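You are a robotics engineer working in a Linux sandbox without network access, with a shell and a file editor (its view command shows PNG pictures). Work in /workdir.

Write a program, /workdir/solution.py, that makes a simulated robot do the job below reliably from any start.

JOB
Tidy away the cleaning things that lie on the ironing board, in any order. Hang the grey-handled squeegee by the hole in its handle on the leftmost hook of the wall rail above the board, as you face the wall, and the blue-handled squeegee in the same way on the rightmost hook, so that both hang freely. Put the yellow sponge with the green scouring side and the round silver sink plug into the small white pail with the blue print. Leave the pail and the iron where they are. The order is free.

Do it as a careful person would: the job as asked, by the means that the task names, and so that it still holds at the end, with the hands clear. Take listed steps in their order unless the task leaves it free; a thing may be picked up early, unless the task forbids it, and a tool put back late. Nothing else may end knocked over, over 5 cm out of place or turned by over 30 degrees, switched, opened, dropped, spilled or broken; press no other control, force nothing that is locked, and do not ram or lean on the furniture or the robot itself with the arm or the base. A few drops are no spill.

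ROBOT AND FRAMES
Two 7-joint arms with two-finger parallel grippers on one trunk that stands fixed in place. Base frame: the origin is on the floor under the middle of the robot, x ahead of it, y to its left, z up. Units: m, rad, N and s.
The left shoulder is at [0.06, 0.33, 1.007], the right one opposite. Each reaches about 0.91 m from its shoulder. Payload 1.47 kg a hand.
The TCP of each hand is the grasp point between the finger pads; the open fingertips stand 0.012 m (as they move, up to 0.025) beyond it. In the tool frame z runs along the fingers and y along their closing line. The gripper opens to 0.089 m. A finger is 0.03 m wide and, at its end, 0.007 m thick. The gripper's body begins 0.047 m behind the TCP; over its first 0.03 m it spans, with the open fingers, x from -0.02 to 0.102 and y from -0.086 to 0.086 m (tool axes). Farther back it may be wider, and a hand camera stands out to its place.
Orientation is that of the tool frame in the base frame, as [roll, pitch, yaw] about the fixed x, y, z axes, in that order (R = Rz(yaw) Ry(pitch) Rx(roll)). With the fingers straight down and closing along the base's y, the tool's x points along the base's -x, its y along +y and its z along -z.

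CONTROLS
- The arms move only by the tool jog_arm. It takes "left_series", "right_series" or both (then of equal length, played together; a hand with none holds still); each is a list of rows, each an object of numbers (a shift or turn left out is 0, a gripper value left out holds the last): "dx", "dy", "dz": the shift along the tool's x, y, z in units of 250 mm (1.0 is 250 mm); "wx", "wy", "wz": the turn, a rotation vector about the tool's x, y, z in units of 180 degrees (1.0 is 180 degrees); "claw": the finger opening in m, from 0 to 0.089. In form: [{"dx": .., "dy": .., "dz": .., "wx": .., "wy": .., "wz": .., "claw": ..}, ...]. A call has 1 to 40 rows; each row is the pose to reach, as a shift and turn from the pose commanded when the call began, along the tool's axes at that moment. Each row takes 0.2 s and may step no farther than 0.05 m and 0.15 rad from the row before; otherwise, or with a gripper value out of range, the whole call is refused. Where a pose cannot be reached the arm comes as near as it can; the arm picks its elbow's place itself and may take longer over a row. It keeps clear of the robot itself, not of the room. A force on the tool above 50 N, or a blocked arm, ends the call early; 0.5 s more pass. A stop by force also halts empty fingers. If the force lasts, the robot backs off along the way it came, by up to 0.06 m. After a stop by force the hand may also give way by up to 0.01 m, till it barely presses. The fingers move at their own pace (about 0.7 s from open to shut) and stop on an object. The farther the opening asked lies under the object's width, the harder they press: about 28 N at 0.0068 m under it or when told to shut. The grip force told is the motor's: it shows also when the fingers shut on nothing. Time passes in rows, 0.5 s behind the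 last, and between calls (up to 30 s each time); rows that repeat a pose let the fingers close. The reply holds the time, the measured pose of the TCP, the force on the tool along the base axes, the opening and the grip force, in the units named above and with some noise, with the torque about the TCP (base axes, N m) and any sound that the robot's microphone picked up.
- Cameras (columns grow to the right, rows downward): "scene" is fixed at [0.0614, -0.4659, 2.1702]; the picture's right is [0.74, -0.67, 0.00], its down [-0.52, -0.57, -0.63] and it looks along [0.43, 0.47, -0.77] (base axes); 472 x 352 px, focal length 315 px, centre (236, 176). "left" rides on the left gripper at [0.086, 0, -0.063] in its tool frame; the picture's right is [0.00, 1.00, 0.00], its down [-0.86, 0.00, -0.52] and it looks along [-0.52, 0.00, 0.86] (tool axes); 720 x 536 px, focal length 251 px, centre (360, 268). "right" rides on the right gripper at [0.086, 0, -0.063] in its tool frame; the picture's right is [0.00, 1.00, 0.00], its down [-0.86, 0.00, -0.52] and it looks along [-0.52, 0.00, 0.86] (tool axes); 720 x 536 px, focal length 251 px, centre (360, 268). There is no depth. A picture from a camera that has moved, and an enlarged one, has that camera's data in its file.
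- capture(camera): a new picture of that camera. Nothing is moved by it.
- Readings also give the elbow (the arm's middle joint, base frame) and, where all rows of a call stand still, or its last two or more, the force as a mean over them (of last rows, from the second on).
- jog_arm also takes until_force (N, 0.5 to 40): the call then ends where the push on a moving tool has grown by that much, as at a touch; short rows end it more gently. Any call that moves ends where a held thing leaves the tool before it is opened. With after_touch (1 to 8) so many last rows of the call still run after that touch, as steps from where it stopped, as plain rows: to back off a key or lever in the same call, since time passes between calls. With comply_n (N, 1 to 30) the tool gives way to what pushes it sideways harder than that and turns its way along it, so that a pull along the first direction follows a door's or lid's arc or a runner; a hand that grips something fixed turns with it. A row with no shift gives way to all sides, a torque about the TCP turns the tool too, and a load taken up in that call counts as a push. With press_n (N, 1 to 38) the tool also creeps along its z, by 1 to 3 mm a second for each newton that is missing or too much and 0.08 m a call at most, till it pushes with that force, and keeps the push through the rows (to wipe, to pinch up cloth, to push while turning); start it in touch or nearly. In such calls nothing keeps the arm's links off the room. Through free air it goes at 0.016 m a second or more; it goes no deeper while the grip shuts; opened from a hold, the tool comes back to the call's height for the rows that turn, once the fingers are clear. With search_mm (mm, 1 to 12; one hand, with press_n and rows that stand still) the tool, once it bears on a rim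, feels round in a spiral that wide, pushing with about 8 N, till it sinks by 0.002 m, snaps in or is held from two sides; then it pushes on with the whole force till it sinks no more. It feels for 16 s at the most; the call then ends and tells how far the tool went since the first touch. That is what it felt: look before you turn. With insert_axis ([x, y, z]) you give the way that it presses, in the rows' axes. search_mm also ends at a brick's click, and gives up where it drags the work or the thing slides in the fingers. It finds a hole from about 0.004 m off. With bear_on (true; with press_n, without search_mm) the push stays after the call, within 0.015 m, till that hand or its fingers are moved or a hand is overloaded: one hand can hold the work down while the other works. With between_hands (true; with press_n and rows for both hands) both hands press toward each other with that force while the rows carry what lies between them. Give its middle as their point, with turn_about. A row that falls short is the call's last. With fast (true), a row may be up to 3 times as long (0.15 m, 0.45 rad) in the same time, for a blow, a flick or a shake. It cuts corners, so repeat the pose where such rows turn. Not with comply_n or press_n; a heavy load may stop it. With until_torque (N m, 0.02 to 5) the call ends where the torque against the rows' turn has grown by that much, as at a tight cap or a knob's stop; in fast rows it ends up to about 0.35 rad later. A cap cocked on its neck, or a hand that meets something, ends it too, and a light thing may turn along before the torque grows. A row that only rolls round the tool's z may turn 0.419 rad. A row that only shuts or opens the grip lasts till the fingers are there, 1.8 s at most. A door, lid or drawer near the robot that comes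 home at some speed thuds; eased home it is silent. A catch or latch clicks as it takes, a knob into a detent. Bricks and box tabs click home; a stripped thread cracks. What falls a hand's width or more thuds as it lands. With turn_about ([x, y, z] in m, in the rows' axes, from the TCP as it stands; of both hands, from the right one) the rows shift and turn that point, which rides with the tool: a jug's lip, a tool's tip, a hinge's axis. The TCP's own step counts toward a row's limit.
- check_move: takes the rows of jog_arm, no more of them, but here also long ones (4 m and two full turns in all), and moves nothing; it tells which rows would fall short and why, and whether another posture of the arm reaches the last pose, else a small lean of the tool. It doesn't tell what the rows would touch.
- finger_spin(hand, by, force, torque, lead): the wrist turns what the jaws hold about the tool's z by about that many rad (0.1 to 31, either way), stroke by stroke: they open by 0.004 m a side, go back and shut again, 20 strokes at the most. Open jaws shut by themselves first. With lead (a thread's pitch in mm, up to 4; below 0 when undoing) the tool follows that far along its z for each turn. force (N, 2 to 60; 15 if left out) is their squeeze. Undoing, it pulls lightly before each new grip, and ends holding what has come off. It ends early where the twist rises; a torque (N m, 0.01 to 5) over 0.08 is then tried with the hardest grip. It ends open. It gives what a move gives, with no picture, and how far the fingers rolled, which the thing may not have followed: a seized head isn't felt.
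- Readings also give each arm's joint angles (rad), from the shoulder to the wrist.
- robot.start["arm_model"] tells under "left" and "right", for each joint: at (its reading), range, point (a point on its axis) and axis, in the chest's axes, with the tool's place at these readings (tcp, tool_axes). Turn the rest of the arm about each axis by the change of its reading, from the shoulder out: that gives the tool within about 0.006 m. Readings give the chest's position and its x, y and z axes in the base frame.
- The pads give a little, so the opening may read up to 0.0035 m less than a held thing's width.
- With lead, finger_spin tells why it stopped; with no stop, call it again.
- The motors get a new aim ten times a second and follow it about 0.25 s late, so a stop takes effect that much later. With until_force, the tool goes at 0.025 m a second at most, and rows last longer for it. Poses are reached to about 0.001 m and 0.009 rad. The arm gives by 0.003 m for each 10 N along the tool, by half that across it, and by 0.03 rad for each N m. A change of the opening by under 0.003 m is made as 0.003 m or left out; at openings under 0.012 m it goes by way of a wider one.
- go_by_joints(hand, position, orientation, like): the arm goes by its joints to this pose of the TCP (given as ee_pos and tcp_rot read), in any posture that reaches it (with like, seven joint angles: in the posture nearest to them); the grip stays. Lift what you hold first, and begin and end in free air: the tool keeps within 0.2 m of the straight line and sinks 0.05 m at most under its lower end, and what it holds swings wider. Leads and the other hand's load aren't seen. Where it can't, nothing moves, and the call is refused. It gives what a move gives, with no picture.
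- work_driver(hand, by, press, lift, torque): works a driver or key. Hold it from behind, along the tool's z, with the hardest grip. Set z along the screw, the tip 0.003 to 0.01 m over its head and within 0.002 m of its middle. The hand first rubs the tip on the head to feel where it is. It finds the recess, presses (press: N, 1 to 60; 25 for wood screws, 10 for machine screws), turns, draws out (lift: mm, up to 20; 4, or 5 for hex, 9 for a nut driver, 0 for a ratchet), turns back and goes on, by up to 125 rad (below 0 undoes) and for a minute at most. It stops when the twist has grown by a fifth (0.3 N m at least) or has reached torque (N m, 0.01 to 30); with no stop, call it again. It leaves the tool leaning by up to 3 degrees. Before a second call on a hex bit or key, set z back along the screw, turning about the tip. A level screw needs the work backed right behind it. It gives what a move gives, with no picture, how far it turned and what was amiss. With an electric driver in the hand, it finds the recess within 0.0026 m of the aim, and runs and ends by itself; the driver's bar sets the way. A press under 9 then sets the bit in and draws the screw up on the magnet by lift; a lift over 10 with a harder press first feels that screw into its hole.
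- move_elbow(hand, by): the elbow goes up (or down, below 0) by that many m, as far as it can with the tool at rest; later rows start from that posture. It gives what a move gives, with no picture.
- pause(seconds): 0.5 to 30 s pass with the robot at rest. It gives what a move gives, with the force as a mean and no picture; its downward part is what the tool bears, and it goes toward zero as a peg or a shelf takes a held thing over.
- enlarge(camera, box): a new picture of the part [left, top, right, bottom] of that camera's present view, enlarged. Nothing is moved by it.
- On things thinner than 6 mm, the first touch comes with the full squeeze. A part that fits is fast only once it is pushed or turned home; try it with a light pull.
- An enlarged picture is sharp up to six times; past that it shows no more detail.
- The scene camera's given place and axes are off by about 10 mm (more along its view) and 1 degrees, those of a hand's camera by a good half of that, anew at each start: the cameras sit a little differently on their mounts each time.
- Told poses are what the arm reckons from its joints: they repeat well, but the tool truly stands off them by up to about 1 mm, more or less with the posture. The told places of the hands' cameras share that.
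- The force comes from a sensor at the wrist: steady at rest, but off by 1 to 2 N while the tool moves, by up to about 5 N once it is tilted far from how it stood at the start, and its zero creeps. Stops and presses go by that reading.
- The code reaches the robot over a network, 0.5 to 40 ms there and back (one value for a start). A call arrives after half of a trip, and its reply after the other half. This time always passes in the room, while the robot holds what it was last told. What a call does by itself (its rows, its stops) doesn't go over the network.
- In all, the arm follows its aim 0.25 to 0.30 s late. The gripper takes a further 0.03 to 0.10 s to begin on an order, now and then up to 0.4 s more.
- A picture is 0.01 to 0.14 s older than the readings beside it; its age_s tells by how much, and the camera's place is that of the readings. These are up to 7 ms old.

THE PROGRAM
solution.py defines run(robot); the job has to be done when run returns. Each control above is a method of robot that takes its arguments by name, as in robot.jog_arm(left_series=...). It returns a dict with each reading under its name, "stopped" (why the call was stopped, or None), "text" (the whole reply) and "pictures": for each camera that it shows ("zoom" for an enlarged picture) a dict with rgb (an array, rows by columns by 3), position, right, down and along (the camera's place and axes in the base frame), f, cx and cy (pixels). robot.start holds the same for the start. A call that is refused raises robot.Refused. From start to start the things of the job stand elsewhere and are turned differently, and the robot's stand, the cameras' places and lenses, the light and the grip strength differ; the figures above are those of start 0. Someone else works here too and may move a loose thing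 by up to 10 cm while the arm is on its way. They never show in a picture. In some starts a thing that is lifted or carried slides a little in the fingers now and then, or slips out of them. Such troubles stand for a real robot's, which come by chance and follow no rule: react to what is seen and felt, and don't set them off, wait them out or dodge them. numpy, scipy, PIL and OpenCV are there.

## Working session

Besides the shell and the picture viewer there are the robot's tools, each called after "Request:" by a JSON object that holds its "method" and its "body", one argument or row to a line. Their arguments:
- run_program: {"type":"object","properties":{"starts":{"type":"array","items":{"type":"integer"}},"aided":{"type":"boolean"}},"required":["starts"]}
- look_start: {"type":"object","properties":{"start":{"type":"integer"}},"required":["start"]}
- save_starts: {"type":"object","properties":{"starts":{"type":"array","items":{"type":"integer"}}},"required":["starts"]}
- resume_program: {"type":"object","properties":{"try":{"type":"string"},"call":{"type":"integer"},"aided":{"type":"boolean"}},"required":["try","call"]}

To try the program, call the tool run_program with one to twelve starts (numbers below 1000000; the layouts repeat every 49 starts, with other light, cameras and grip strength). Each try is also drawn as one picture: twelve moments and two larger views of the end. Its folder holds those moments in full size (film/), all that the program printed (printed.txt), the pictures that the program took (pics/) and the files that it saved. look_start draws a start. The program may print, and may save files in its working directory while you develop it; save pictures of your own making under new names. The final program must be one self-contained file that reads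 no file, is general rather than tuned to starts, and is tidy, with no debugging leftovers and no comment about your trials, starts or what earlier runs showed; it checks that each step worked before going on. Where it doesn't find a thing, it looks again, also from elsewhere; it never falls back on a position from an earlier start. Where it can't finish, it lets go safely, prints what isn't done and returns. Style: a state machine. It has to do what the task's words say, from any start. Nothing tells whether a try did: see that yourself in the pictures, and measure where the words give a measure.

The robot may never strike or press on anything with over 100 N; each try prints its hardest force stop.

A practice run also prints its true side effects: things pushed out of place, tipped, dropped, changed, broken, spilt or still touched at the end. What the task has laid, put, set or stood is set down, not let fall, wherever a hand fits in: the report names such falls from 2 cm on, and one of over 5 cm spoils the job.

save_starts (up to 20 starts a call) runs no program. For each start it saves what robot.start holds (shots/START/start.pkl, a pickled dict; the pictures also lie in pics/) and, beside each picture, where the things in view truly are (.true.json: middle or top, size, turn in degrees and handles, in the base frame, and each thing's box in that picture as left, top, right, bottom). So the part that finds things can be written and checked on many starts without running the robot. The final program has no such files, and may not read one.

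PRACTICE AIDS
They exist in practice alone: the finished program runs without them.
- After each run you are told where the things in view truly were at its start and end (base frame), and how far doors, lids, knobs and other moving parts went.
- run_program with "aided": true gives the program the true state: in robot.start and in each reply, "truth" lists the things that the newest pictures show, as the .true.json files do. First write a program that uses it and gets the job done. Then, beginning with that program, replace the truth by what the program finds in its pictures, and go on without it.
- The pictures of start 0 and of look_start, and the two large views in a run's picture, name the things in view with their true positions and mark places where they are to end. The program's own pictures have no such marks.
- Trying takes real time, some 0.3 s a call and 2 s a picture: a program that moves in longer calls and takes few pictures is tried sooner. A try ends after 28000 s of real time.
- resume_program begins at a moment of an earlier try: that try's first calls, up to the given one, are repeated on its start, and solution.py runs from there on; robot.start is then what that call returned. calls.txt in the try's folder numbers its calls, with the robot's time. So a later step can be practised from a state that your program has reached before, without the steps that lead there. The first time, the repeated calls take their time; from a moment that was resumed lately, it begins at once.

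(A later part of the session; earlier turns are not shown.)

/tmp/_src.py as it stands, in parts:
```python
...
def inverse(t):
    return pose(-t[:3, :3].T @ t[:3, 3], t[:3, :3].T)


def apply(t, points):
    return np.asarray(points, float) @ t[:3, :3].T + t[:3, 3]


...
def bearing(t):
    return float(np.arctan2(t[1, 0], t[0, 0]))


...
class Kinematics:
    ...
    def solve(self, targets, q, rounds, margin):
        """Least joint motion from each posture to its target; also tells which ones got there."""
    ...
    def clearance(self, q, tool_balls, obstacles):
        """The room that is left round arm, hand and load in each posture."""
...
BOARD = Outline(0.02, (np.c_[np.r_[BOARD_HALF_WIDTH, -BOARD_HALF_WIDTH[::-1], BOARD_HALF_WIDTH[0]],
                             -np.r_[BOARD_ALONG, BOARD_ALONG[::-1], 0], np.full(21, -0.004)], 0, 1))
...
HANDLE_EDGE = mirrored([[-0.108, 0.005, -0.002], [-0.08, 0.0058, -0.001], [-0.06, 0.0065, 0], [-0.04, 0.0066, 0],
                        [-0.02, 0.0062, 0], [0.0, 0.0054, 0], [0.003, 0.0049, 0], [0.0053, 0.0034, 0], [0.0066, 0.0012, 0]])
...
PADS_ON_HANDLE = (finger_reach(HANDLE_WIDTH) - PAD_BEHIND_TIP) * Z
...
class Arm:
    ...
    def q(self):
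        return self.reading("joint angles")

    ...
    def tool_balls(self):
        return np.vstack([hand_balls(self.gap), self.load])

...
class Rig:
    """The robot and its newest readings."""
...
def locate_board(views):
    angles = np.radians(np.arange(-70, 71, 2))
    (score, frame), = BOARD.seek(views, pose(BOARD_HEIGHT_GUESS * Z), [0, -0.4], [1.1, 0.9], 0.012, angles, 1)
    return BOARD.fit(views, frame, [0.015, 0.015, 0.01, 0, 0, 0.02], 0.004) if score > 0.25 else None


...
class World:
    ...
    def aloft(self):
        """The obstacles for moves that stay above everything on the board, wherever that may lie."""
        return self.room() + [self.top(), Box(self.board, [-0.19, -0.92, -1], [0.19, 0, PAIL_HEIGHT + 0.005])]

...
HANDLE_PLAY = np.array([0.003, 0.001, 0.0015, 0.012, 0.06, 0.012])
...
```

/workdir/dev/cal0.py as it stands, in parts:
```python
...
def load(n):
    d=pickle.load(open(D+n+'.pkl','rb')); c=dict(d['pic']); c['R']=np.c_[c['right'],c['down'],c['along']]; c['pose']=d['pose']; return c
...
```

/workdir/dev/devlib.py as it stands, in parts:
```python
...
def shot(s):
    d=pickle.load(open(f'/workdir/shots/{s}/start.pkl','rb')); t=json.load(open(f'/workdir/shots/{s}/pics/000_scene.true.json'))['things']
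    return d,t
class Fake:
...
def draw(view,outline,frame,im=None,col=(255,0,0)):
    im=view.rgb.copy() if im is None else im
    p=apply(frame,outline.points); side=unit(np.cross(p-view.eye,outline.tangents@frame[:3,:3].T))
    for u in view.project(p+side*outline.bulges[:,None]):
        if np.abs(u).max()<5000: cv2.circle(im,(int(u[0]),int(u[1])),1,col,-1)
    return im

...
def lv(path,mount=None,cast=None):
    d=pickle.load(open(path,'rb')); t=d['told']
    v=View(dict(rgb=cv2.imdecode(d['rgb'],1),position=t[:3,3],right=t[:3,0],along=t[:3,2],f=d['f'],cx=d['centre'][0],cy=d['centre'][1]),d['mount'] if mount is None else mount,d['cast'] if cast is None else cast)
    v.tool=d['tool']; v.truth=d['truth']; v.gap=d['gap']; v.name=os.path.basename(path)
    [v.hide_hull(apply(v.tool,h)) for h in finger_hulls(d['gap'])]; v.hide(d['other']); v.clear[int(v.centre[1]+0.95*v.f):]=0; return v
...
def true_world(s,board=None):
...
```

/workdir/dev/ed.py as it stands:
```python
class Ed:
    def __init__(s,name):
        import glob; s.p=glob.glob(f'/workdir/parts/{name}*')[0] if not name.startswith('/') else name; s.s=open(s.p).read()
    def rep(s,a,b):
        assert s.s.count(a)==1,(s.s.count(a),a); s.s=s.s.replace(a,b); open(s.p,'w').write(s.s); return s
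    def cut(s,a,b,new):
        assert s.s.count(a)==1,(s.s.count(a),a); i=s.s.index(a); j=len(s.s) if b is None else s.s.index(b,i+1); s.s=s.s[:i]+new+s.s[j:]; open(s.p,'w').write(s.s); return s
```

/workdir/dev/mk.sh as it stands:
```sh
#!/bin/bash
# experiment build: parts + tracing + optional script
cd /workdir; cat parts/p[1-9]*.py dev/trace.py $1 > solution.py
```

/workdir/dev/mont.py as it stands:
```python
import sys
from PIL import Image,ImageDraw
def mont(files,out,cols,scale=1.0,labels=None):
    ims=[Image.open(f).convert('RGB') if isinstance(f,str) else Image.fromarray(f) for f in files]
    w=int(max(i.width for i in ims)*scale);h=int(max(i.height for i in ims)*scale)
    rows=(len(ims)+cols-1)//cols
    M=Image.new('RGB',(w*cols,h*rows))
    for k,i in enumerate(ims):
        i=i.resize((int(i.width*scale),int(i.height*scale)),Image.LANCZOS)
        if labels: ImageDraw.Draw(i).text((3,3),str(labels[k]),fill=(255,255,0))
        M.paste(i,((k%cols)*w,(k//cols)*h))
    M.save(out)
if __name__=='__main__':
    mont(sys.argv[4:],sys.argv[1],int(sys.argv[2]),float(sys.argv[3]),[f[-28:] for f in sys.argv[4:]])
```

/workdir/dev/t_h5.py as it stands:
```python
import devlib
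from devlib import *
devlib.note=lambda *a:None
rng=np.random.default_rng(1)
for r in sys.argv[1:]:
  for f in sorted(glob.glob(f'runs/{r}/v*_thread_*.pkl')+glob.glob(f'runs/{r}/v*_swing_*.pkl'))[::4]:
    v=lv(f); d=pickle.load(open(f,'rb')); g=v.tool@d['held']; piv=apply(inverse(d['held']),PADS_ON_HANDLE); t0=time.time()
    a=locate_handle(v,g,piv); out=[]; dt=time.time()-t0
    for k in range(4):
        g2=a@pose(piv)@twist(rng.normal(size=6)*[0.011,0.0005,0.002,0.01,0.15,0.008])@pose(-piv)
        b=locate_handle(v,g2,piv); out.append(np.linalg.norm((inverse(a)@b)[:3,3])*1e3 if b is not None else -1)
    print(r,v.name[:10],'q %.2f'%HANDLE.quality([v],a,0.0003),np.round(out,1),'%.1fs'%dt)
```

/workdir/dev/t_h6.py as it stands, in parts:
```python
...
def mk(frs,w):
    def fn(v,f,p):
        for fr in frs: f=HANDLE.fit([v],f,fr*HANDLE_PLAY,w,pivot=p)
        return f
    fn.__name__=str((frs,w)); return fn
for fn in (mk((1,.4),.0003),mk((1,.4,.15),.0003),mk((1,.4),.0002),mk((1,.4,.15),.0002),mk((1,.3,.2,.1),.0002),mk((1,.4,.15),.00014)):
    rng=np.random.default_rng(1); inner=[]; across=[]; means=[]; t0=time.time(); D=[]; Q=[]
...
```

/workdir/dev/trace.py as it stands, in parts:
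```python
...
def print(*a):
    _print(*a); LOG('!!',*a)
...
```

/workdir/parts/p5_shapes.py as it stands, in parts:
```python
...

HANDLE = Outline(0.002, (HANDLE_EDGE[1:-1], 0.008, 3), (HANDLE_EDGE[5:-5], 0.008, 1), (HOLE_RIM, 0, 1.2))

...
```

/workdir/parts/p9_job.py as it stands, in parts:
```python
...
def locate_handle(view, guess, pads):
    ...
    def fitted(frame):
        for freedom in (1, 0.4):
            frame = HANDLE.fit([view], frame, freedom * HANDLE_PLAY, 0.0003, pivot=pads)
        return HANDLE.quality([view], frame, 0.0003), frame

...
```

```bash
cd /workdir && cat > /tmp/e.py <<'E'
import sys; sys.path.insert(0,'dev')
from ed import Ed
Ed('p5').rep("(HANDLE_EDGE[1:-1], 0.008, 3), (HANDLE_EDGE[5:-5], 0.008, 1)","(HANDLE_EDGE[1:-1], 0.0081, 3), (HANDLE_EDGE[5:-5], 0.0081, 1)")
Ed('p9').rep("freedom * HANDLE_PLAY, 0.0003, pivot=pads)","freedom * HANDLE_PLAY, 0.0002, pivot=pads)")
Ed('/workdir/dev/t_h6.py').cut("for fn in (","\n","for fn in (mk((1,.4),.0002),):")
E
python3 /tmp/e.py; python3 dev/t_h6.py; python3 dev/t_h5.py 030_start19 030_start18 | cut -d' ' -f4- | tr '\n' ' '; bash dev/mk.sh
```

```text
((1, 0.4), 0.0002) inner [0.3 0.1 0.  0.3 0.2 0.  0.3 0.1] all [0.5 0.4 0.4 0.7 0.4 0.4 0.6 0.4] [ 0.1 -0.  -0.1  1.7  2.7  0.5] q 0.388
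0.44 [0.1 0.2 0.  0.1] 0.2s 0.40 [1.  0.8 1.1 1. ] 0.2s 0.42 [1.8 0.3 1.7 1.7] 0.2s 0.32 [0.7 0.7 0.6 0.7] 0.2s 0.37 [0.5 0.  0.4 0.3] 0.2s 0.34 [0.8 0.6 3.8 0.5] 0.2s 0.33 [0.3 0.3 0.4 0.3] 0.2s 0.33 [0.  0.3 0.2 1.1] 0.3s 0.41 [0.7 0.8 0.4 0.4] 0.2s 0.37 [0.8 0.8 0.8 0.6] 0.2s 0.42 [0.1 0.5 0.4 0.1] 0.2s 0.43 [0.  0.3 0.1 0.1] 0.2s 0.38 [0.6 0.5 0.6 0.2] 0.2s 0.42 [0.5 0.6 2.9 0.3] 0.2s 0.40 [1.1 0.4 0.3 0.3] 0.2s 0.42 [1.5 0.3 0.  0.3] 0.2s 0.40 [0.  0.3 0.2 0.7] 0.2s 
```

Request:
{"method": "run_program", "body": {
  "starts": [132,144,139,107,121,131,120,124,141,143]
}}

```text
start 132: the program ran to its end; ended at 783 s after 534 calls; force stops 1, the hardest at 50 N; side effects: none; picture: runs/031_start132/film.png
truly, at the start (base frame, m): plug middle [0.259, -0.13, 0.893], turned -90.0 degrees; yogurt pail middle [0.449, -0.05, 0.937], turned -90.0 degrees; squeegee middle [0.313, 0.223, 0.892], turned -63.0 degrees; left laundry hook rail hook top [0.79, 0.1, 1.555], turned -90.0 degrees; squeegee middle [0.379, -0.28, 0.892], turned -90.0 degrees; right laundry hook rail hook top [0.79, -0.4, 1.555], turned -90.0 degrees; sponge middle [0.245, -0.019, 0.895], turned -53.0 degrees; iron heat dial middle [0.394, 0.479, 0.939], turned to 0.0 degrees (shut 0.0, open 270.0); iron middle [0.379, 0.479, 0.936], turned 0.0 degrees; pail handle middle [0.402, -0.05, 0.949], turned to -0.0 degrees (shut 0.0, open 200.0); wool wash bottle middle [0.606, 0.557, 1.465], turned -117.0 degrees
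truly, at the end (base frame, m): plug middle [0.436, -0.025, 0.897], turned 154.0 degrees; yogurt pail middle [0.449, -0.05, 0.937], turned -90.0 degrees; squeegee middle [0.785, 0.1, 1.472], turned 89.0 degrees; left laundry hook rail hook top [0.79, 0.1, 1.555], turned -90.0 degrees; squeegee middle [0.785, -0.4, 1.472], turned 88.0 degrees; right laundry hook rail hook top [0.79, -0.4, 1.555], turned -90.0 degrees; sponge middle [0.453, -0.042, 0.921], turned -87.0 degrees; iron heat dial middle [0.394, 0.479, 0.939], turned to 0.0 degrees (shut 0.0, open 270.0); iron middle [0.379, 0.479, 0.936], turned 0.0 degrees
truly, parts that move: iron heat dial turns from 0 (shut) to 270 (open) degrees: 0 at the start, 0 to 0 on the way, 0 at the end; pail handle turns from 0 (shut) to 200 (open) degrees: -0 at the start, -0 to -0 on the way, -0 at the end
thread: the right hand did not get there: out of reach
sight_hook: the right arm finds no free way
sight_hook: the right arm finds no free way
sight_hook: the right arm finds no free way
thread: the right hand did not get there: out of reach
sight_hook: the right arm finds no free way
sight_hook: the right arm finds no free way
sight_hook: the right arm finds no free way
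go_to_place: the right arm was stopped on its way: stopped (right hand): the force on the tool passed its limit at 50 N (the readings are from after the stop); the commanded pose is now the measured one
go_to_place: the right hand did not get there: stopped in row 5 (right hand): the held thing left the tool; the commanded pose is now the measured one
the blue squeegee has slipped from the hand
something has moved at the grey squeegee
thread: the hole has missed the hook
choose: not seen or out of reach: blue squeegee
choose: not seen or out of reach: blue squeegee
choose: not seen or out of reach: blue squeegee
not done: blue squeegee

start 144: the program ran to its end; ended at 602 s after 428 calls; force stops 0; side effects: none; picture: runs/031_start144/film.png
truly, at the start (base frame, m): plug middle [0.255, -0.04, 0.893], turned -3.0 degrees; yogurt pail middle [0.436, 0.028, 0.937], turned -53.0 degrees; squeegee middle [0.444, 0.306, 0.892], turned -80.0 degrees; left laundry hook rail hook top [0.79, 0.2, 1.555], turned -90.0 degrees; squeegee middle [0.37, -0.219, 0.892], turned -7.0 degrees; right laundry hook rail hook top [0.79, -0.3, 1.555], turned -90.0 degrees; sponge middle [0.227, 0.322, 0.895], turned 120.0 degrees; iron heat dial middle [0.378, 0.579, 0.939], turned to 0.0 degrees (shut 0.0, open 270.0); iron middle [0.363, 0.579, 0.936], turned 0.0 degrees; pail handle middle [0.398, 0.0, 0.949], turned to -0.0 degrees (shut 0.0, open 200.0)
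truly, at the end (base frame, m): yogurt pail middle [0.436, 0.028, 0.937], turned -53.0 degrees; squeegee middle [0.785, 0.2, 1.472], turned 89.0 degrees; left laundry hook rail hook top [0.79, 0.2, 1.555], turned -90.0 degrees; squeegee middle [0.785, -0.3, 1.472], turned 90.0 degrees; right laundry hook rail hook top [0.79, -0.3, 1.555], turned -90.0 degrees; sponge middle [0.426, 0.023, 0.914], turned 118.0 degrees; iron heat dial middle [0.378, 0.579, 0.939], turned to 0.0 degrees (shut 0.0, open 270.0); iron middle [0.363, 0.579, 0.936], turned 0.0 degrees
truly, parts that move: iron heat dial turns from 0 (shut) to 270 (open) degrees: 0 at the start, 0 to 0 on the way, 0 at the end; pail handle turns from 0 (shut) to 200 (open) degrees: -0 at the start, -0 to -0 on the way, -0 at the end
align: the grey squeegee is not where it was
all is tidied away

start 139: the program ran to its end; ended at 449 s after 211 calls; force stops 0; side effects: sponge was let fall 3 cm into its place; picture: runs/031_start139/film.png
truly, at the start (base frame, m): plug middle [0.317, -0.12, 0.893], turned -12.0 degrees; yogurt pail middle [0.612, -0.138, 0.937], turned -135.0 degrees; squeegee middle [0.779, 0.042, 0.892], turned 94.0 degrees; left laundry hook rail hook top [0.7, -0.276, 1.555], turned -135.0 degrees; squeegee middle [0.421, -0.295, 0.892], turned 31.0 degrees; right laundry hook rail hook top [0.346, -0.629, 1.555], turned -135.0 degrees; sponge middle [0.672, 0.236, 0.895], turned -148.0 degrees; pail handle middle [0.578, -0.105, 0.949], turned to -0.0 degrees (shut 0.0, open 200.0)
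truly, at the end (base frame, m): plug middle [0.317, -0.12, 0.893], turned -12.0 degrees; yogurt pail middle [0.615, -0.139, 0.937], turned -135.0 degrees; squeegee middle [0.779, 0.042, 0.892], turned 94.0 degrees; left laundry hook rail hook top [0.7, -0.276, 1.555], turned -135.0 degrees; squeegee middle [0.421, -0.295, 0.892], turned 31.0 degrees; right laundry hook rail hook top [0.346, -0.629, 1.555], turned -135.0 degrees; sponge middle [0.615, -0.146, 0.899], turned -166.0 degrees; pail handle middle [0.582, -0.105, 0.949], turned to -0.0 degrees (shut 0.0, open 200.0); ironing board middle [0.541, -0.109, 0.439], turned -135.0 degrees
truly, parts that move: pail handle turns from 0 (shut) to 200 (open) degrees: -0 at the start, -0 to -0 on the way, -0 at the end; iron heat dial turns from 0 (shut) to 270 (open) degrees: 0 at the start, 0 to 0 on the way, 0 at the end
calibrate: the right arm finds no free way
calibrate: the right arm finds no free way
calibrate: the right arm finds no free way
find_rail: the right arm finds no free way
find_rail: the right arm finds no free way
find_rail: the right arm finds no free way
find_rail: the right arm finds no free way
set_up: the right arm finds no free way
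set_up: the right arm finds no free way
set_up: the right arm finds no free way
set_up: the right arm finds no free way
something has moved at the sponge
the pail has moved
choose: not seen or out of reach: sink plug, grey squeegee, blue squeegee
survey: the right arm finds no free way
survey: the right arm finds no free way
survey: the right arm finds no free way
survey: the right arm finds no free way
survey: the right arm finds no free way
survey: the right arm finds no free way
survey: the right arm finds no free way
survey: the right arm finds no free way
survey: the right arm finds no free way
survey: the right arm finds no free way
survey: the right arm finds no free way
survey: the right arm finds no free way
survey: the right arm finds no free way
survey: the right arm finds no free way
survey: the right arm finds no free way
survey: the right arm finds no free way
survey: the right arm finds no free way
survey: the right arm finds no free way
clear_away: the right arm finds no free way
not done: sink plug, grey squeegee, blue squeegee

start 107: the program ran to its end; ended at 785 s after 559 calls; force stops 0; side effects: none; picture: runs/031_start107/film.png
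truly, at the start (base frame, m): plug middle [0.334, -0.018, 0.893], turned -105.0 degrees; yogurt pail middle [0.562, 0.045, 0.937], turned 116.0 degrees; squeegee middle [0.393, 0.313, 0.892], turned 30.0 degrees; left laundry hook rail hook top [0.69, 0.0, 1.555], turned -90.0 degrees; squeegee middle [0.367, -0.213, 0.892], turned -4.0 degrees; right laundry hook rail hook top [0.69, -0.5, 1.555], turned -90.0 degrees; sponge middle [0.315, 0.097, 0.895], turned -71.0 degrees; wool wash bottle middle [0.506, 0.457, 1.465], turned -117.0 degrees; cedar balls box middle [0.497, 0.568, 1.43], turned -93.0 degrees; wool wash bottle middle [0.602, 0.456, 1.465], turned -98.0 degrees; iron heat dial middle [0.475, 0.541, 0.939], turned to 0.0 degrees (shut 0.0, open 270.0); cedar balls box middle [0.577, 0.569, 1.43], turned -89.0 degrees; iron middle [0.46, 0.541, 0.936], turned 0.0 degrees; ironing starch bottle middle [0.505, 0.675, 1.47], turned -75.0 degrees
truly, at the end (base frame, m): plug middle [0.562, 0.074, 0.897], turned 134.0 degrees; yogurt pail middle [0.562, 0.045, 0.937], turned 116.0 degrees; squeegee middle [0.685, 0.0, 1.472], turned 89.0 degrees; left laundry hook rail hook top [0.69, 0.0, 1.555], turned -90.0 degrees; squeegee middle [0.685, -0.5, 1.472], turned 89.0 degrees; right laundry hook rail hook top [0.69, -0.5, 1.555], turned -90.0 degrees; sponge middle [0.568, 0.033, 0.916], turned -59.0 degrees; cedar balls box middle [0.497, 0.568, 1.43], turned -93.0 degrees; wool wash bottle middle [0.506, 0.457, 1.465], turned -117.0 degrees; ironing starch bottle middle [0.505, 0.675, 1.47], turned -75.0 degrees
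truly, parts that move: iron heat dial turns from 0 (shut) to 270 (open) degrees: 0 at the start, 0 to 0 on the way, 0 at the end; pail handle turns from 0 (shut) to 200 (open) degrees: -0 at the start, -0 to -0 on the way, -0 at the end
grasp: the sponge is not in the hand
the sponge has slipped from the hand
align: the grey squeegee is not where it was
grasp: the right hand did not get there: stopped in row 3 (right hand): the held thing left the tool; the commanded pose is now the measured one
the grey squeegee has slipped from the hand
thread: the hole has missed the hook
all is tidied away

start 121: the program ran to its end; ended at 712 s after 481 calls; force stops 0; side effects: none; picture: runs/031_start121/film.png
truly, at the start (base frame, m): plug middle [0.373, -0.067, 0.893], turned -92.0 degrees; yogurt pail middle [0.56, 0.087, 0.937], turned -6.0 degrees; squeegee middle [0.548, 0.323, 0.892], turned 26.0 degrees; left laundry hook rail hook top [0.74, 0.05, 1.555], turned -90.0 degrees; squeegee middle [0.564, -0.212, 0.892], turned -78.0 degrees; right laundry hook rail hook top [0.74, -0.45, 1.555], turned -90.0 degrees; sponge middle [0.401, 0.034, 0.895], turned 174.0 degrees; wool wash bottle middle [0.556, 0.507, 1.465], turned -117.0 degrees; cedar balls box middle [0.547, 0.618, 1.43], turned -93.0 degrees; iron heat dial middle [0.525, 0.552, 0.939], turned to 0.0 degrees (shut 0.0, open 270.0); wool wash bottle middle [0.652, 0.506, 1.465], turned -98.0 degrees
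truly, at the end (base frame, m): yogurt pail middle [0.56, 0.087, 0.937], turned -6.0 degrees; squeegee middle [0.735, 0.05, 1.472], turned 89.0 degrees; left laundry hook rail hook top [0.74, 0.05, 1.555], turned -90.0 degrees; squeegee middle [0.735, -0.45, 1.472], turned 89.0 degrees; right laundry hook rail hook top [0.74, -0.45, 1.555], turned -90.0 degrees; sponge middle [0.561, 0.09, 0.92], turned 57.0 degrees; cedar balls box middle [0.547, 0.618, 1.43], turned -93.0 degrees
truly, parts that move: iron heat dial turns from 0 (shut) to 270 (open) degrees: 0 at the start, 0 to 0 on the way, 0 at the end; pail handle turns from 0 (shut) to 200 (open) degrees: -0 at the start, -0 to -0 on the way, -0 at the end
align: the grey squeegee is not where it was
align: the grey squeegee is not where it was
all is tidied away

start 131: the program ran to its end; ended at 1061 s after 719 calls; force stops 0; side effects: none; picture: runs/031_start131/film.png
truly, at the start (base frame, m): plug middle [0.316, -0.05, 0.893], turned 12.0 degrees; yogurt pail middle [0.53, 0.041, 0.937], turned -90.0 degrees; squeegee middle [0.43, 0.302, 0.892], turned 169.0 degrees; left laundry hook rail hook top [0.69, 0.0, 1.555], turned -90.0 degrees; squeegee middle [0.5, -0.192, 0.892], turned -87.0 degrees; right laundry hook rail hook top [0.69, -0.5, 1.555], turned -90.0 degrees; sponge middle [0.349, 0.08, 0.895], turned 106.0 degrees; wool wash bottle middle [0.506, 0.457, 1.465], turned -117.0 degrees; cedar balls box middle [0.497, 0.568, 1.43], turned -93.0 degrees; wool wash bottle middle [0.602, 0.456, 1.465], turned -98.0 degrees; cedar balls box middle [0.577, 0.569, 1.43], turned -89.0 degrees; iron heat dial middle [0.475, 0.57, 0.939], turned to 0.0 degrees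 (shut 0.0, open 270.0); pail handle middle [0.483, 0.041, 0.949], turned to -0.0 degrees (shut 0.0, open 200.0); iron middle [0.46, 0.57, 0.936], turned 0.0 degrees; ironing starch bottle middle [0.505, 0.675, 1.47], turned -75.0 degrees
truly, at the end (base frame, m): yogurt pail middle [0.53, 0.041, 0.937], turned -90.0 degrees; squeegee middle [0.685, 0.0, 1.472], turned 89.0 degrees; left laundry hook rail hook top [0.69, 0.0, 1.555], turned -90.0 degrees; squeegee middle [0.685, -0.5, 1.472], turned 90.0 degrees; right laundry hook rail hook top [0.69, -0.5, 1.555], turned -90.0 degrees; sponge middle [0.534, 0.043, 0.921], turned 32.0 degrees; cedar balls box middle [0.497, 0.568, 1.43], turned -93.0 degrees; wool wash bottle middle [0.506, 0.457, 1.465], turned -117.0 degrees; ironing starch bottle middle [0.505, 0.675, 1.47], turned -75.0 degrees; stain bars box middle [0.49, 0.78, 1.397], turned -90.0 degrees
truly, parts that move: iron heat dial turns from 0 (shut) to 270 (open) degrees: 0 at the start, 0 to 0 on the way, 0 at the end; pail handle turns from 0 (shut) to 200 (open) degrees: -0 at the start, -0 to -0 on the way, -0 at the end
grasp: the sink plug is not in the hand
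the sink plug has slipped from the hand
grasp: the left hand did not get there: stopped in row 4 (left hand): the held thing left the tool; the commanded pose is now the measured one
the sink plug has slipped from the hand
grasp: the right hand did not get there: stopped in row 5 (right hand): the held thing left the tool; the commanded pose is now the measured one
the grey squeegee has slipped from the hand
align: the grey squeegee is not where it was
align: the grey squeegee is not where it was
align: the grey squeegee is not where it was
thread: the hole has missed the hook
thread: the hole has missed the hook
sight_hook: the right arm finds no free way
sight_hook: the right arm finds no free way
all is tidied away

start 120: the program ran to its end; ended at 579 s after 417 calls; force stops 0; side effects: none; picture: runs/031_start120/film.png
truly, at the start (base frame, m): plug middle [0.263, -0.083, 0.893], turned -8.0 degrees; yogurt pail middle [0.483, 0.05, 0.937], turned -90.0 degrees; squeegee middle [0.415, 0.358, 0.892], turned -141.0 degrees; left laundry hook rail hook top [0.79, 0.2, 1.555], turned -90.0 degrees; squeegee middle [0.413, -0.18, 0.892], turned -90.0 degrees; right laundry hook rail hook top [0.79, -0.3, 1.555], turned -90.0 degrees; sponge middle [0.292, 0.057, 0.895], turned -173.0 degrees; iron heat dial middle [0.428, 0.579, 0.939], turned to 0.0 degrees (shut 0.0, open 270.0); pail handle middle [0.436, 0.05, 0.949], turned to -0.0 degrees (shut 0.0, open 200.0); iron middle [0.413, 0.579, 0.936], turned 0.0 degrees
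truly, at the end (base frame, m): plug middle [0.487, 0.051, 0.929], turned -97.0 degrees; yogurt pail middle [0.485, 0.051, 0.937], turned -90.0 degrees; squeegee middle [0.785, 0.2, 1.472], turned 89.0 degrees; left laundry hook rail hook top [0.79, 0.2, 1.555], turned -90.0 degrees; squeegee middle [0.785, -0.3, 1.472], turned 90.0 degrees; right laundry hook rail hook top [0.79, -0.3, 1.555], turned -90.0 degrees; sponge middle [0.489, 0.054, 0.899], turned -149.0 degrees; iron heat dial middle [0.428, 0.579, 0.939], turned to 0.0 degrees (shut 0.0, open 270.0)
truly, parts that move: iron heat dial turns from 0 (shut) to 270 (open) degrees: 0 at the start, 0 to 0 on the way, 0 at the end; pail handle turns from 0 (shut) to 200 (open) degrees: -0 at the start, -0 to -0 on the way, -0 at the end
something has moved at the grey squeegee
all is tidied away

start 124: the program ran to its end; ended at 525 s after 381 calls; force stops 0; side effects: none; picture: runs/031_start124/film.png
truly, at the start (base frame, m): plug middle [0.293, -0.001, 0.893], turned -78.0 degrees; yogurt pail middle [0.465, 0.086, 0.937], turned 175.0 degrees; squeegee middle [0.288, 0.321, 0.892], turned -83.0 degrees; left laundry hook rail hook top [0.79, 0.2, 1.555], turned -90.0 degrees; squeegee middle [0.393, -0.221, 0.892], turned 19.0 degrees; right laundry hook rail hook top [0.79, -0.3, 1.555], turned -90.0 degrees; sponge middle [0.303, 0.118, 0.895], turned -106.0 degrees; pail handle middle [0.469, 0.133, 0.949], turned to -0.0 degrees (shut 0.0, open 200.0); iron heat dial middle [0.376, 0.579, 0.939], turned to 0.0 degrees (shut 0.0, open 270.0); iron middle [0.361, 0.579, 0.936], turned 0.0 degrees
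truly, at the end (base frame, m): yogurt pail middle [0.465, 0.086, 0.937], turned 175.0 degrees; squeegee middle [0.785, 0.2, 1.472], turned 90.0 degrees; left laundry hook rail hook top [0.79, 0.2, 1.555], turned -90.0 degrees; squeegee middle [0.785, -0.3, 1.472], turned 90.0 degrees; right laundry hook rail hook top [0.79, -0.3, 1.555], turned -90.0 degrees; sponge middle [0.466, 0.085, 0.919], turned -124.0 degrees; iron heat dial middle [0.376, 0.579, 0.939], turned to 0.0 degrees (shut 0.0, open 270.0); iron middle [0.361, 0.579, 0.936], turned 0.0 degrees
truly, parts that move: pail handle turns from 0 (shut) to 200 (open) degrees: -0 at the start, -0 to -0 on the way, -0 at the end; iron heat dial turns from 0 (shut) to 270 (open) degrees: 0 at the start, 0 to 0 on the way, 0 at the end
something has moved at the sink plug
something has moved at the sink plug
something has moved at the sink plug
all is tidied away

start 141: the program ran to its end; ended at 662 s after 467 calls; force stops 0; side effects: none; picture: runs/031_start141/film.png
truly, at the start (base frame, m): plug middle [0.298, -0.066, 0.893], turned 97.0 degrees; yogurt pail middle [0.441, -0.021, 0.937], turned 86.0 degrees; squeegee middle [0.416, 0.282, 0.892], turned -173.0 degrees; left laundry hook rail hook top [0.64, 0.15, 1.555], turned -90.0 degrees; squeegee middle [0.407, -0.317, 0.892], turned -7.0 degrees; right laundry hook rail hook top [0.64, -0.35, 1.555], turned -90.0 degrees; sponge middle [0.28, 0.047, 0.895], turned 120.0 degrees; iron heat dial middle [0.425, 0.47, 0.939], turned to 0.0 degrees (shut 0.0, open 270.0); wool wash bottle middle [0.456, 0.607, 1.465], turned -117.0 degrees; iron middle [0.41, 0.47, 0.936], turned 0.0 degrees; wool wash bottle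 middle [0.552, 0.606, 1.465], turned -98.0 degrees; pail handle middle [0.488, -0.025, 0.949], turned to -0.0 degrees (shut 0.0, open 200.0)
truly, at the end (base frame, m): yogurt pail middle [0.441, -0.021, 0.937], turned 86.0 degrees; squeegee middle [0.635, 0.15, 1.472], turned 89.0 degrees; left laundry hook rail hook top [0.64, 0.15, 1.555], turned -90.0 degrees; squeegee middle [0.635, -0.35, 1.472], turned 89.0 degrees; right laundry hook rail hook top [0.64, -0.35, 1.555], turned -90.0 degrees; sponge middle [0.443, -0.031, 0.919], turned 91.0 degrees; wool wash bottle middle [0.456, 0.607, 1.465], turned -117.0 degrees; cedar balls box middle [0.447, 0.718, 1.43], turned -93.0 degrees; iron heat dial middle [0.425, 0.47, 0.939], turned to 0.0 degrees (shut 0.0, open 270.0)
truly, parts that move: iron heat dial turns from 0 (shut) to 270 (open) degrees: 0 at the start, 0 to 0 on the way, 0 at the end; pail handle turns from 0 (shut) to 200 (open) degrees: -0 at the start, -0 to -0 on the way, -0 at the end
grasp: the right hand did not get there: stopped in row 3 (right hand): the held thing left the tool; the commanded pose is now the measured one
the sink plug has slipped from the hand
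grasp: the sponge is not in the hand
the sponge has slipped from the hand
all is tidied away

start 143: the program ran to its end; ended at 549 s after 420 calls; force stops 0; side effects: none; picture: runs/031_start143/film.png
truly, at the start (base frame, m): plug middle [0.254, 0.027, 0.893], turned 49.0 degrees; yogurt pail middle [0.464, 0.091, 0.937], turned -173.0 degrees; squeegee middle [0.387, 0.347, 0.892], turned 99.0 degrees; left laundry hook rail hook top [0.64, 0.35, 1.555], turned -90.0 degrees; squeegee middle [0.451, -0.181, 0.892], turned 20.0 degrees; right laundry hook rail hook top [0.64, -0.15, 1.555], turned -90.0 degrees; sponge middle [0.29, 0.159, 0.895], turned 0.0 degrees; pail handle middle [0.458, 0.138, 0.949], turned to -0.0 degrees (shut 0.0, open 200.0); iron heat dial middle [0.425, 0.608, 0.939], turned to 0.0 degrees (shut 0.0, open 270.0)
truly, at the end (base frame, m): yogurt pail middle [0.464, 0.091, 0.937], turned -173.0 degrees; squeegee middle [0.635, 0.35, 1.472], turned 90.0 degrees; left laundry hook rail hook top [0.64, 0.35, 1.555], turned -90.0 degrees; squeegee middle [0.635, -0.15, 1.472], turned 89.0 degrees; right laundry hook rail hook top [0.64, -0.15, 1.555], turned -90.0 degrees; sponge middle [0.473, 0.084, 0.914], turned -8.0 degrees; iron heat dial middle [0.425, 0.608, 0.939], turned to 0.0 degrees (shut 0.0, open 270.0); wool wash bottle middle [0.456, 0.807, 1.465], turned -117.0 degrees
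truly, parts that move: pail handle turns from 0 (shut) to 200 (open) degrees: -0 at the start, -0 to -0 on the way, -0 at the end; iron heat dial turns from 0 (shut) to 270 (open) degrees: 0 at the start, 0 to 0 on the way, 0 at the end
all is tidied away
```

```bash
cd /workdir; grep -v "view\|found" runs/031_start132/log.txt | awk '/approach.*blue/{p=1} /approach.*grey/{p=0} p' | cut -c1-170 | head -120
```

```text
> approach t=220 call 130 blue squeegee right lean 60 cost 1.5 
    jog 9 pred 0.02 plan 0.22
> align t=227 call 132
> grasp t=236 call 139
  # gap 0.029 28.5
> carry t=241 call 143
> sight_hook t=241 call 143
  # handle [ -2.4   0.4   4.7  -5.9 -43.3  -6.6] 0.39
    jog 3 pred 0.01 plan 0.21
    jog 13 pred 0.02 plan 0.16
  # Style(entry=20, spin=0, last=82, cost=0.48) [ 0.983 -0.307 -0.819  1.576 -0.688  0.272  0.452]
  # hook [ 0.7887 -0.3995  1.5561] [ 9.6 -1.7  4.8] 0.31
> thread t=256 call 154
  # handle [   0.3    0.1    8.1    4.2 -101.6    1.1] 0.39
  # handle [  0.5  -0.1   4.8   1.7 -64.1  -1.3] 0.39
!! thread: the right hand did not get there: out of reach
> recover t=264 call 161
> carry t=270 call 163
> sight_hook t=270 call 163
  # handle [-0.  -0.   0.5  0.5 -6.8 -0.8] 0.38
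!! sight_hook: the right arm finds no free way
> recover t=272 call 165
> carry t=274 call 166
> sight_hook t=274 call 166
  # handle [-0.1  0.1  0.5  1.7 -3.   1. ] 0.38
!! sight_hook: the right arm finds no free way
> recover t=275 call 168
> carry t=277 call 169
> sight_hook t=277 call 169
  # handle [-0.   0.1  0.3  2.2 -1.8  1.5] 0.38
!! sight_hook: the right arm finds no free way
> recover t=279 call 171
> carry t=280 call 172
> go_to_place t=280 call 172
    jog 5 pred 0.12 plan 0.11
    jog 2 pred 0.01 plan 0.23
    jog 5 pred 0.01 plan 0.20
> set_down t=290 call 178
   stopped: stopped in row 30 (right hand): the force on the tool changed by as much as was asked; the commanded pose now lies on the row's line, as far along as the tool
> choose t=307 call 184
> approach t=307 call 184 blue squeegee right lean 60 cost 1.5 
    jog 3 pred 0.01 plan 0.01
> align t=311 call 186
> grasp t=320 call 193
  # gap 0.029 28.0
> carry t=325 call 197
> sight_hook t=325 call 197
  # handle [-3.9  0.4  3.3 -4.9  0.6 -3.3] 0.41
    jog 4 pred 0.02 plan 0.24
    jog 13 pred 0.05 plan 0.16
  # Style(entry=20, spin=0, last=66, cost=0.88) [ 0.904 -0.297 -0.777  1.613 -0.747  0.202  0.534]
  # hook [ 0.7896 -0.3997  1.5559] [10.5 -1.8  4.6] 0.29
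> thread t=340 call 208
  # handle [  0.8  -0.4   4.1   4.2 -41.7  -0. ] 0.36
  # handle [  0.3   0.2   4.2   1.3 -56.5  -1.5] 0.36
  # handle [  0.4  -0.7   1.2   2.  -24.9  -4.3] 0.37
  # guide [-0.1  0.  -0.2] [0. 0. 0.] [-21.5  -0.8  25.8] [-21.1   0.   25. ]
  # handle [-0.5  0.6  0.1  0.8 -7.6  5.8] 0.38
  # guide [ 0.3 -0.1 -0. ] [0. 0. 0.] [-19.8  -0.1  21.6] [-20.2   0.   21.5]
  # handle [ -0.   -0.3   2.4  -1.7 -24.9  -2.4] 0.37
  # guide [0.  0.3 0.1] [0. 0. 0.] [-20.6  -0.4  23.6] [-19.2   0.   18. ]
  # handle [  0.1   0.1   0.9  -0.5 -10.2  -0.9] 0.37
  # guide [2.  0.8 0. ] [0. 0. 0.] [-20.6  -1.3  18.4] [-18.1   0.   14.5]
  # handle [  0.    0.2   0.7  -7.6 -14.7   2.3] 0.36
  # guide [ 7.5 -0.2  0.8] [0. 0. 0.] [-18.6  -1.3  14. ] [-17.2   0.   11.8]
  # guide [14.3 -1.4  2.2] [ 1.1 -0.   0.4] [-17.6  -1.1  11.2] [-17.2   0.   11.8]
!! thread: the right hand did not get there: out of reach
> recover t=378 call 246
> carry t=381 call 248
> sight_hook t=381 call 248
  # handle [  0.9  -0.9   3.2  -2.7 -44.2 -10.2] 0.38
!! sight_hook: the right arm finds no free way
> recover t=382 call 250
> carry t=384 call 251
> sight_hook t=384 call 251
  # handle [-0.2 -0.   0.2 -0.9  0.1 -0.7] 0.38
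!! sight_hook: the right arm finds no free way
> recover t=386 call 253
> carry t=387 call 254
> sight_hook t=387 call 254
  # handle [-0.1 -0.   0.1 -0.8 -0.7 -0.9] 0.37
!! sight_hook: the right arm finds no free way
> recover t=389 call 256
> carry t=391 call 257
> go_to_place t=391 call 257
   stopped: stopped (right hand): the force on the tool passed its limit at 50 N (the readings are from after the stop); the commanded pose is now the measured one
!! go_to_place: the right arm was stopped on its way: stopped (right hand): the force on the tool passed its limit at 50 N (the readings are from after the stop); the com
> recover t=393 call 258
> carry t=394 call 259
> go_to_place t=394 call 259
   stopped: stopped in row 5 (right hand): the held thing left the tool; the commanded pose is now the measured one
!! go_to_place: the right hand did not get there: stopped in row 5 (right hand): the held thing left the tool; the commanded pose is now the measured one
> recover t=397 call 260
!! the blue squeegee has slipped from the hand
> set_up t=400 call 262
> survey t=400 call 262
    jog 4 pred 0.02 plan 0.19
    jog 1 pred 0.03 plan 0.22
    jog 7 pred 0.04 plan 0.02
    jog 5 pred 0.02 plan 0.04
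    jog 10 pred 0.00 plan 0.22
    jog 4 pred 0.01 plan 0.19
    jog 7 pred 0.04 plan 0.18
    jog 13 pred 0.02 plan 0.07
> check_pail t=427 call 277
> choose t=427 call 277
```

```bash
cd /workdir && cat > /tmp/t.py <<'E'
import sys; sys.path.insert(0,'dev')
from devlib import *
vs=[lv(f) for f in sorted(glob.glob('runs/031_start139/v00[12]*'))]
b=locate_board(vs); w=true_world(41); print(b[:3,3],np.degrees(bearing(b)),w.board[:3,3],np.degrees(bearing(w.board)))
mont([draw(v,BOARD,w.board,draw(v,BOARD,b),(0,255,0)) for v in vs],'view/a.png',2,0.8,['l','r'])
d,t=shot(41); rig=Rig(Fake(d,t)); a=rig.arms['right']
for bb in (b,w.board):
    print([a.kin.clearance(a.q[None],a.tool_balls(),[o])[0].round(3) for o in World(bb).aloft()])
E
python3 /tmp/t.py
```

```text
[0.8863 0.2502 0.8757] -45.06773977983645 [0.8962 0.249  0.879 ] -44.835775946782526
[np.float64(0.093), np.float64(0.093), np.float64(0.065), np.float64(-0.021), np.float64(0.093), np.float64(-0.12), np.float64(0.093), np.float64(0.093)]
[np.float64(0.093), np.float64(0.093), np.float64(0.076), np.float64(-0.009), np.float64(0.093), np.float64(-0.126), np.float64(0.093), np.float64(0.093)]
```

View /workdir/view/a.png

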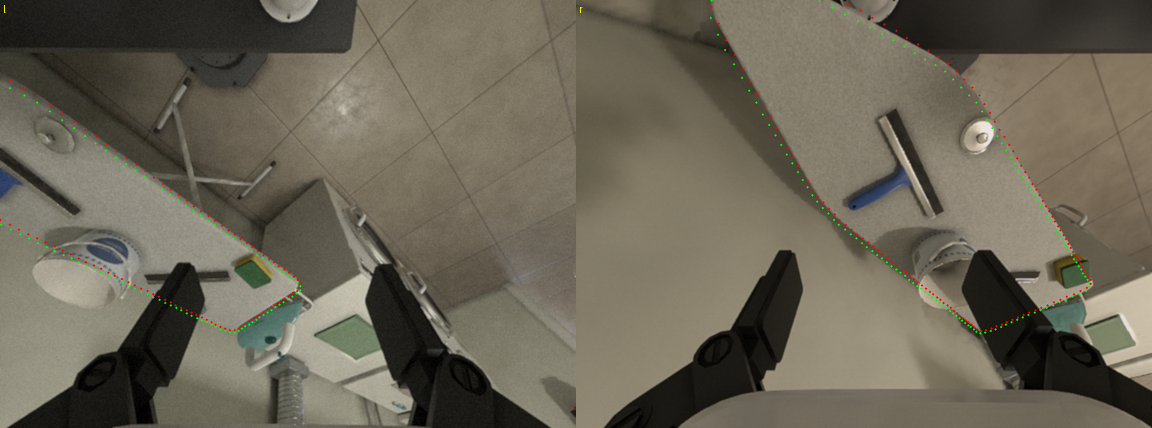

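```bash
cd /workdir && sed -n '154,164p;222,249p' runs/031_start132/calls.txt | cut -c1-260; cat > /tmp/t.py <<'E'
import sys; sys.path.insert(0,'dev')
from devlib import *
d,t=shot(34); rig=Rig(Fake(d,t)); a=rig.arms['right']
q=np.array([[ 0.983,-0.307,-0.819,1.576,-0.688,0.272,0.452]])
for f in sorted(glob.glob('runs/031_start132/v*right.pkl')):
    if 'thread' in f or 'sight' in f:
        D=pickle.load(open(f,'rb')); T=D['tool']
        if T[2,3]<1.3: continue
        q,ok=a.kin.solve(T,q,30,0); print(f[-24:],T[:3,3].round(4),q.round(2),ok,'pitch %.0f'%np.degrees(np.arcsin(T[2,2])))
E
python3 /tmp/t.py
```

```text
154 256.0 s enlarge
155 257.8 s pause
156 257.8 s enlarge
157 260.7 s jog_arm
158 262.2 s pause
159 262.2 s enlarge
160 263.2 s jog_arm
161 263.9 s jog_arm
162 265.5 s pause
163 270.3 s jog_arm
164 271.9 s pause
222 355.6 s jog_arm
223 356.6 s pause
224 358.1 s pause
225 358.2 s enlarge
226 359.4 s jog_arm
227 360.4 s pause
228 361.9 s pause
229 362.0 s enlarge
230 363.1 s jog_arm
231 364.2 s pause
232 365.7 s pause
233 365.7 s enlarge
234 367.3 s jog_arm
235 368.0 s jog_arm
236 369.0 s pause
237 370.6 s pause
238 370.6 s enlarge
239 371.8 s jog_arm
240 372.8 s jog_arm
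241 373.8 s pause
242 374.7 s jog_arm
243 375.6 s jog_arm
244 376.6 s pause
245 377.3 s jog_arm
246 378.1 s jog_arm
247 379.6 s pause
248 380.6 s jog_arm
249 382.1 s pause
033_sight_hook_right.pkl [ 0.6299 -0.3297  1.4983] [[ 0.99 -0.31 -0.82  1.58 -0.68  0.27  0.45]] [ True] pitch -2
034_sight_hook_right.pkl [ 0.6305 -0.3997  1.4977] [[ 1.11 -0.39 -0.99  1.57 -0.57  0.27  0.24]] [ True] pitch -2
035_sight_hook_right.pkl [ 0.631  -0.4691  1.4988] [[ 1.26 -0.49 -1.13  1.5  -0.51  0.31  0.05]] [ True] pitch -2
32/v036_thread_right.pkl [ 0.6315 -0.4698  1.4987] [[ 1.26 -0.49 -1.14  1.5  -0.51  0.31  0.05]] [ True] pitch -2
32/v037_thread_right.pkl [ 0.6539 -0.4014  1.5691] [[ 2.58 -0.43 -2.09  0.45 -0.57  1.07  0.01]] [ True] pitch -14
038_sight_hook_right.pkl [ 0.6309 -0.4702  1.4978] [[ 1.08 -0.36 -1.08  1.52 -0.12  0.27 -0.2 ]] [ True] pitch -3
039_sight_hook_right.pkl [ 0.6309 -0.4702  1.4978] [[ 1.08 -0.36 -1.08  1.52 -0.11  0.27 -0.2 ]] [ True] pitch -3
040_sight_hook_right.pkl [ 0.6309 -0.4702  1.4978] [[ 1.08 -0.36 -1.08  1.52 -0.12  0.27 -0.2 ]] [ True] pitch -3
047_sight_hook_right.pkl [ 0.6294 -0.3297  1.4949] [[ 0.52 -0.23 -0.46  1.65 -0.37  0.14  0.27]] [ True] pitch -0
048_sight_hook_right.pkl [ 0.6304 -0.3993  1.4951] [[ 0.74 -0.27 -0.73  1.64 -0.12  0.14 -0.06]] [ True] pitch -0
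049_sight_hook_right.pkl [ 0.6308 -0.4692  1.4955] [[ 0.99 -0.33 -1.01  1.57  0.06  0.18 -0.33]] [ True] pitch -0
32/v050_thread_right.pkl [ 0.6307 -0.4696  1.4953] [[ 0.99 -0.33 -1.01  1.57  0.06  0.18 -0.33]] [ True] pitch -0
32/v051_thread_right.pkl [ 0.653  -0.4016  1.5661] [[ 0.72  0.22 -1.19  0.92  0.73  0.78 -0.41]] [ True] pitch -9
32/v052_thread_right.pkl [ 0.6785 -0.3995  1.5656] [[ 0.1   0.49 -0.96  0.37  1.    1.06 -0.28]] [ True] pitch -12
32/v053_thread_right.pkl [ 0.6802 -0.4011  1.5541] [[ 0.34  0.41 -1.09  0.62  0.96  0.98 -0.37]] [ True] pitch -12
32/v054_thread_right.pkl [ 0.6815 -0.4008  1.5527] [[ 0.1   0.5  -0.99  0.38  1.01  1.1  -0.28]] [ True] pitch -14
32/v055_thread_right.pkl [ 0.6817 -0.4009  1.5526] [[ 0.09  0.49 -0.93  0.37  0.96  1.09 -0.28]] [ True] pitch -14
32/v056_thread_right.pkl [ 0.6814 -0.402   1.5486] [[ 0.07  0.48 -0.86  0.38  0.9   1.1  -0.27]] [ True] pitch -15
057_sight_hook_right.pkl [ 0.6819 -0.4012  1.5461] [[ 0.06  0.48 -0.81  0.38  0.87  1.1  -0.27]] [ True] pitch -16
058_sight_hook_right.pkl [ 0.6819 -0.4012  1.5461] [[ 0.05  0.47 -0.77  0.38  0.83  1.1  -0.26]] [ True] pitch -16
059_sight_hook_right.pkl [ 0.6818 -0.4012  1.5462] [[ 0.05  0.47 -0.74  0.38  0.8   1.09 -0.26]] [ True] pitch -16
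```

```bash
cd /workdir && cat > dev/droop.py <<'E'
from devlib import *
for r in sorted(sum((glob.glob(f'runs/{a}*') for a in sys.argv[1:]),[])):
    fs=sorted(glob.glob(r+'/v*.pkl')); i=0; out=[]
    for k,f in enumerate(fs):
        if 'sight_hook' in f and not any(w in fs[k-1] for w in('sight_hook','thread','swing')):
            L=[]
            for g in fs[k:]:
                if not any(w in g for w in('sight_hook','thread','swing')): break
                p=inverse(pickle.load(open(g,'rb'))['held']); L.append((np.degrees(np.arctan2(p[2,0],-p[2,2])),apply(p,PADS_ON_HANDLE)*1e3))
            pick=[0,1,5,6,7,8,11,len(L)-1]; pick=[j for j in pick if j<len(L)]
            print(r[5:],f.split('_')[-1][0],'lean',' '.join('%.0f'%L[j][0] for j in pick),'| x',' '.join('%.0f'%L[j][1][0] for j in pick),'| z',' '.join('%.1f'%L[j][1][2] for j in pick[:4]))
E
python3 dev/droop.py 030 031
```

```text
030_start18 r lean 66 66 67 68 69 69 69 55 | x -85 -82 -81 -81 -83 -83 -82 -80 | z 5.7 4.2 1.8 0.7
030_start18 r lean 54 54 54 54 54 55 54 43 | x -75 -75 -74 -74 -74 -75 -74 -73 | z 6.5 4.9 4.3 4.8
030_start19 l lean 66 66 62 61 62 62 59 61 | x -85 -83 -90 -89 -90 -91 -89 -90 | z 6.2 3.9 5.1 6.7
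030_start19 r lean 66 64 62 63 64 63 62 56 | x -85 -87 -90 -91 -91 -90 -91 -90 | z 5.7 4.2 4.8 4.7
030_start30 r lean 66 67 68 69 68 68 69 61 | x -85 -85 -85 -85 -83 -84 -85 -82 | z 6.5 4.1 2.5 1.6
030_start30 l lean 66 66 68 67 66 67 68 61 | x -85 -79 -82 -83 -81 -81 -83 -81 | z 6.0 1.0 1.3 2.1
030_start6 r lean 54 54 55 54 54 54 54 44 | x -75 -74 -75 -73 -73 -74 -74 -74 | z 5.7 3.6 3.1 2.9
030_start6 l lean 54 54 54 54 54 54 54 35 | x -75 -74 -73 -73 -73 -73 -74 -72 | z 6.4 4.7 3.9 3.5
031_start107 r lean 60 61 58 58 57 57 57 43 | x -77 -77 -79 -78 -78 -78 -77 -76 | z 5.9 3.5 3.8 3.8
031_start107 r lean 60 60 60 61 61 58 58 39 | x -77 -78 -78 -77 -77 -77 -77 -75 | z 5.8 5.7 4.5 3.8
031_start120 r lean 60 60 61 61 61 61 61 52 | x -79 -77 -77 -77 -77 -78 -78 -77 | z 6.1 3.9 3.7 3.7
031_start120 l lean 66 67 68 68 67 68 67 53 | x -85 -81 -81 -82 -82 -82 -82 -81 | z 5.7 1.0 0.9 1.0
031_start121 l lean 66 68 68 68 68 68 67 53 | x -86 -82 -83 -83 -83 -83 -84 -83 | z 6.2 1.7 1.9 2.1
031_start121 r lean 60 60 61 61 61 61 61 54 | x -78 -77 -77 -76 -76 -76 -77 -75 | z 5.7 4.6 3.4 2.7
031_start124 l lean 66 66 68 68 68 68 68 58 | x -90 -82 -84 -84 -84 -84 -84 -82 | z 6.5 3.2 1.7 1.5
031_start124 r lean 60 61 61 61 62 61 61 54 | x -78 -79 -78 -77 -77 -77 -77 -76 | z 6.1 4.5 3.7 3.3
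031_start131 l lean 60 62 57 57 56 55 55 44 | x -78 -75 -75 -75 -76 -76 -76 -74 | z 5.9 1.9 3.6 3.6
031_start131 r lean 60 60 59 59 59 54 54 41 | x -78 -77 -77 -76 -76 -75 -76 -77 | z 6.3 4.8 2.9 2.7
031_start131 r lean 60 60 54 54 54 54 54 36 | x -76 -73 -75 -74 -74 -74 -74 -73 | z 6.2 2.6 4.1 3.9
031_start132 r lean 60 58 52 48 48 48 48 | x -78 -75 -75 -76 -76 -76 -76 | z 5.9 4.4 4.0 4.1
031_start132 r lean 60 60 57 54 53 52 50 48 | x -80 -77 -77 -78 -78 -77 -77 -78 | z 6.1 2.7 1.8 2.1
031_start132 l lean 66 66 64 64 63 64 58 51 | x -85 -82 -87 -87 -87 -88 -86 -95 | z 6.2 3.1 3.6 3.6
031_start141 l lean 48 48 44 44 44 44 43 36 | x -76 -74 -75 -75 -75 -75 -75 -75 | z 5.9 4.2 4.1 3.9
031_start141 r lean 48 48 49 49 49 49 49 33 | x -76 -75 -75 -75 -75 -74 -74 -74 | z 5.7 4.2 3.2 2.5
031_start143 l lean 48 49 49 49 49 49 49 33 | x -81 -74 -74 -74 -74 -74 -74 -73 | z 5.3 1.7 1.6 1.5
031_start143 r lean 48 48 48 48 48 48 48 35 | x -75 -74 -74 -74 -74 -74 -73 -73 | z 5.8 4.4 3.9 3.6
031_start144 l lean 66 66 67 67 66 67 67 57 | x -85 -85 -85 -84 -84 -84 -85 -83 | z 6.2 5.0 3.9 3.9
031_start144 r lean 60 61 61 61 61 61 60 50 | x -77 -77 -77 -76 -76 -76 -76 -75 | z 6.1 4.2 3.5 3.2
```

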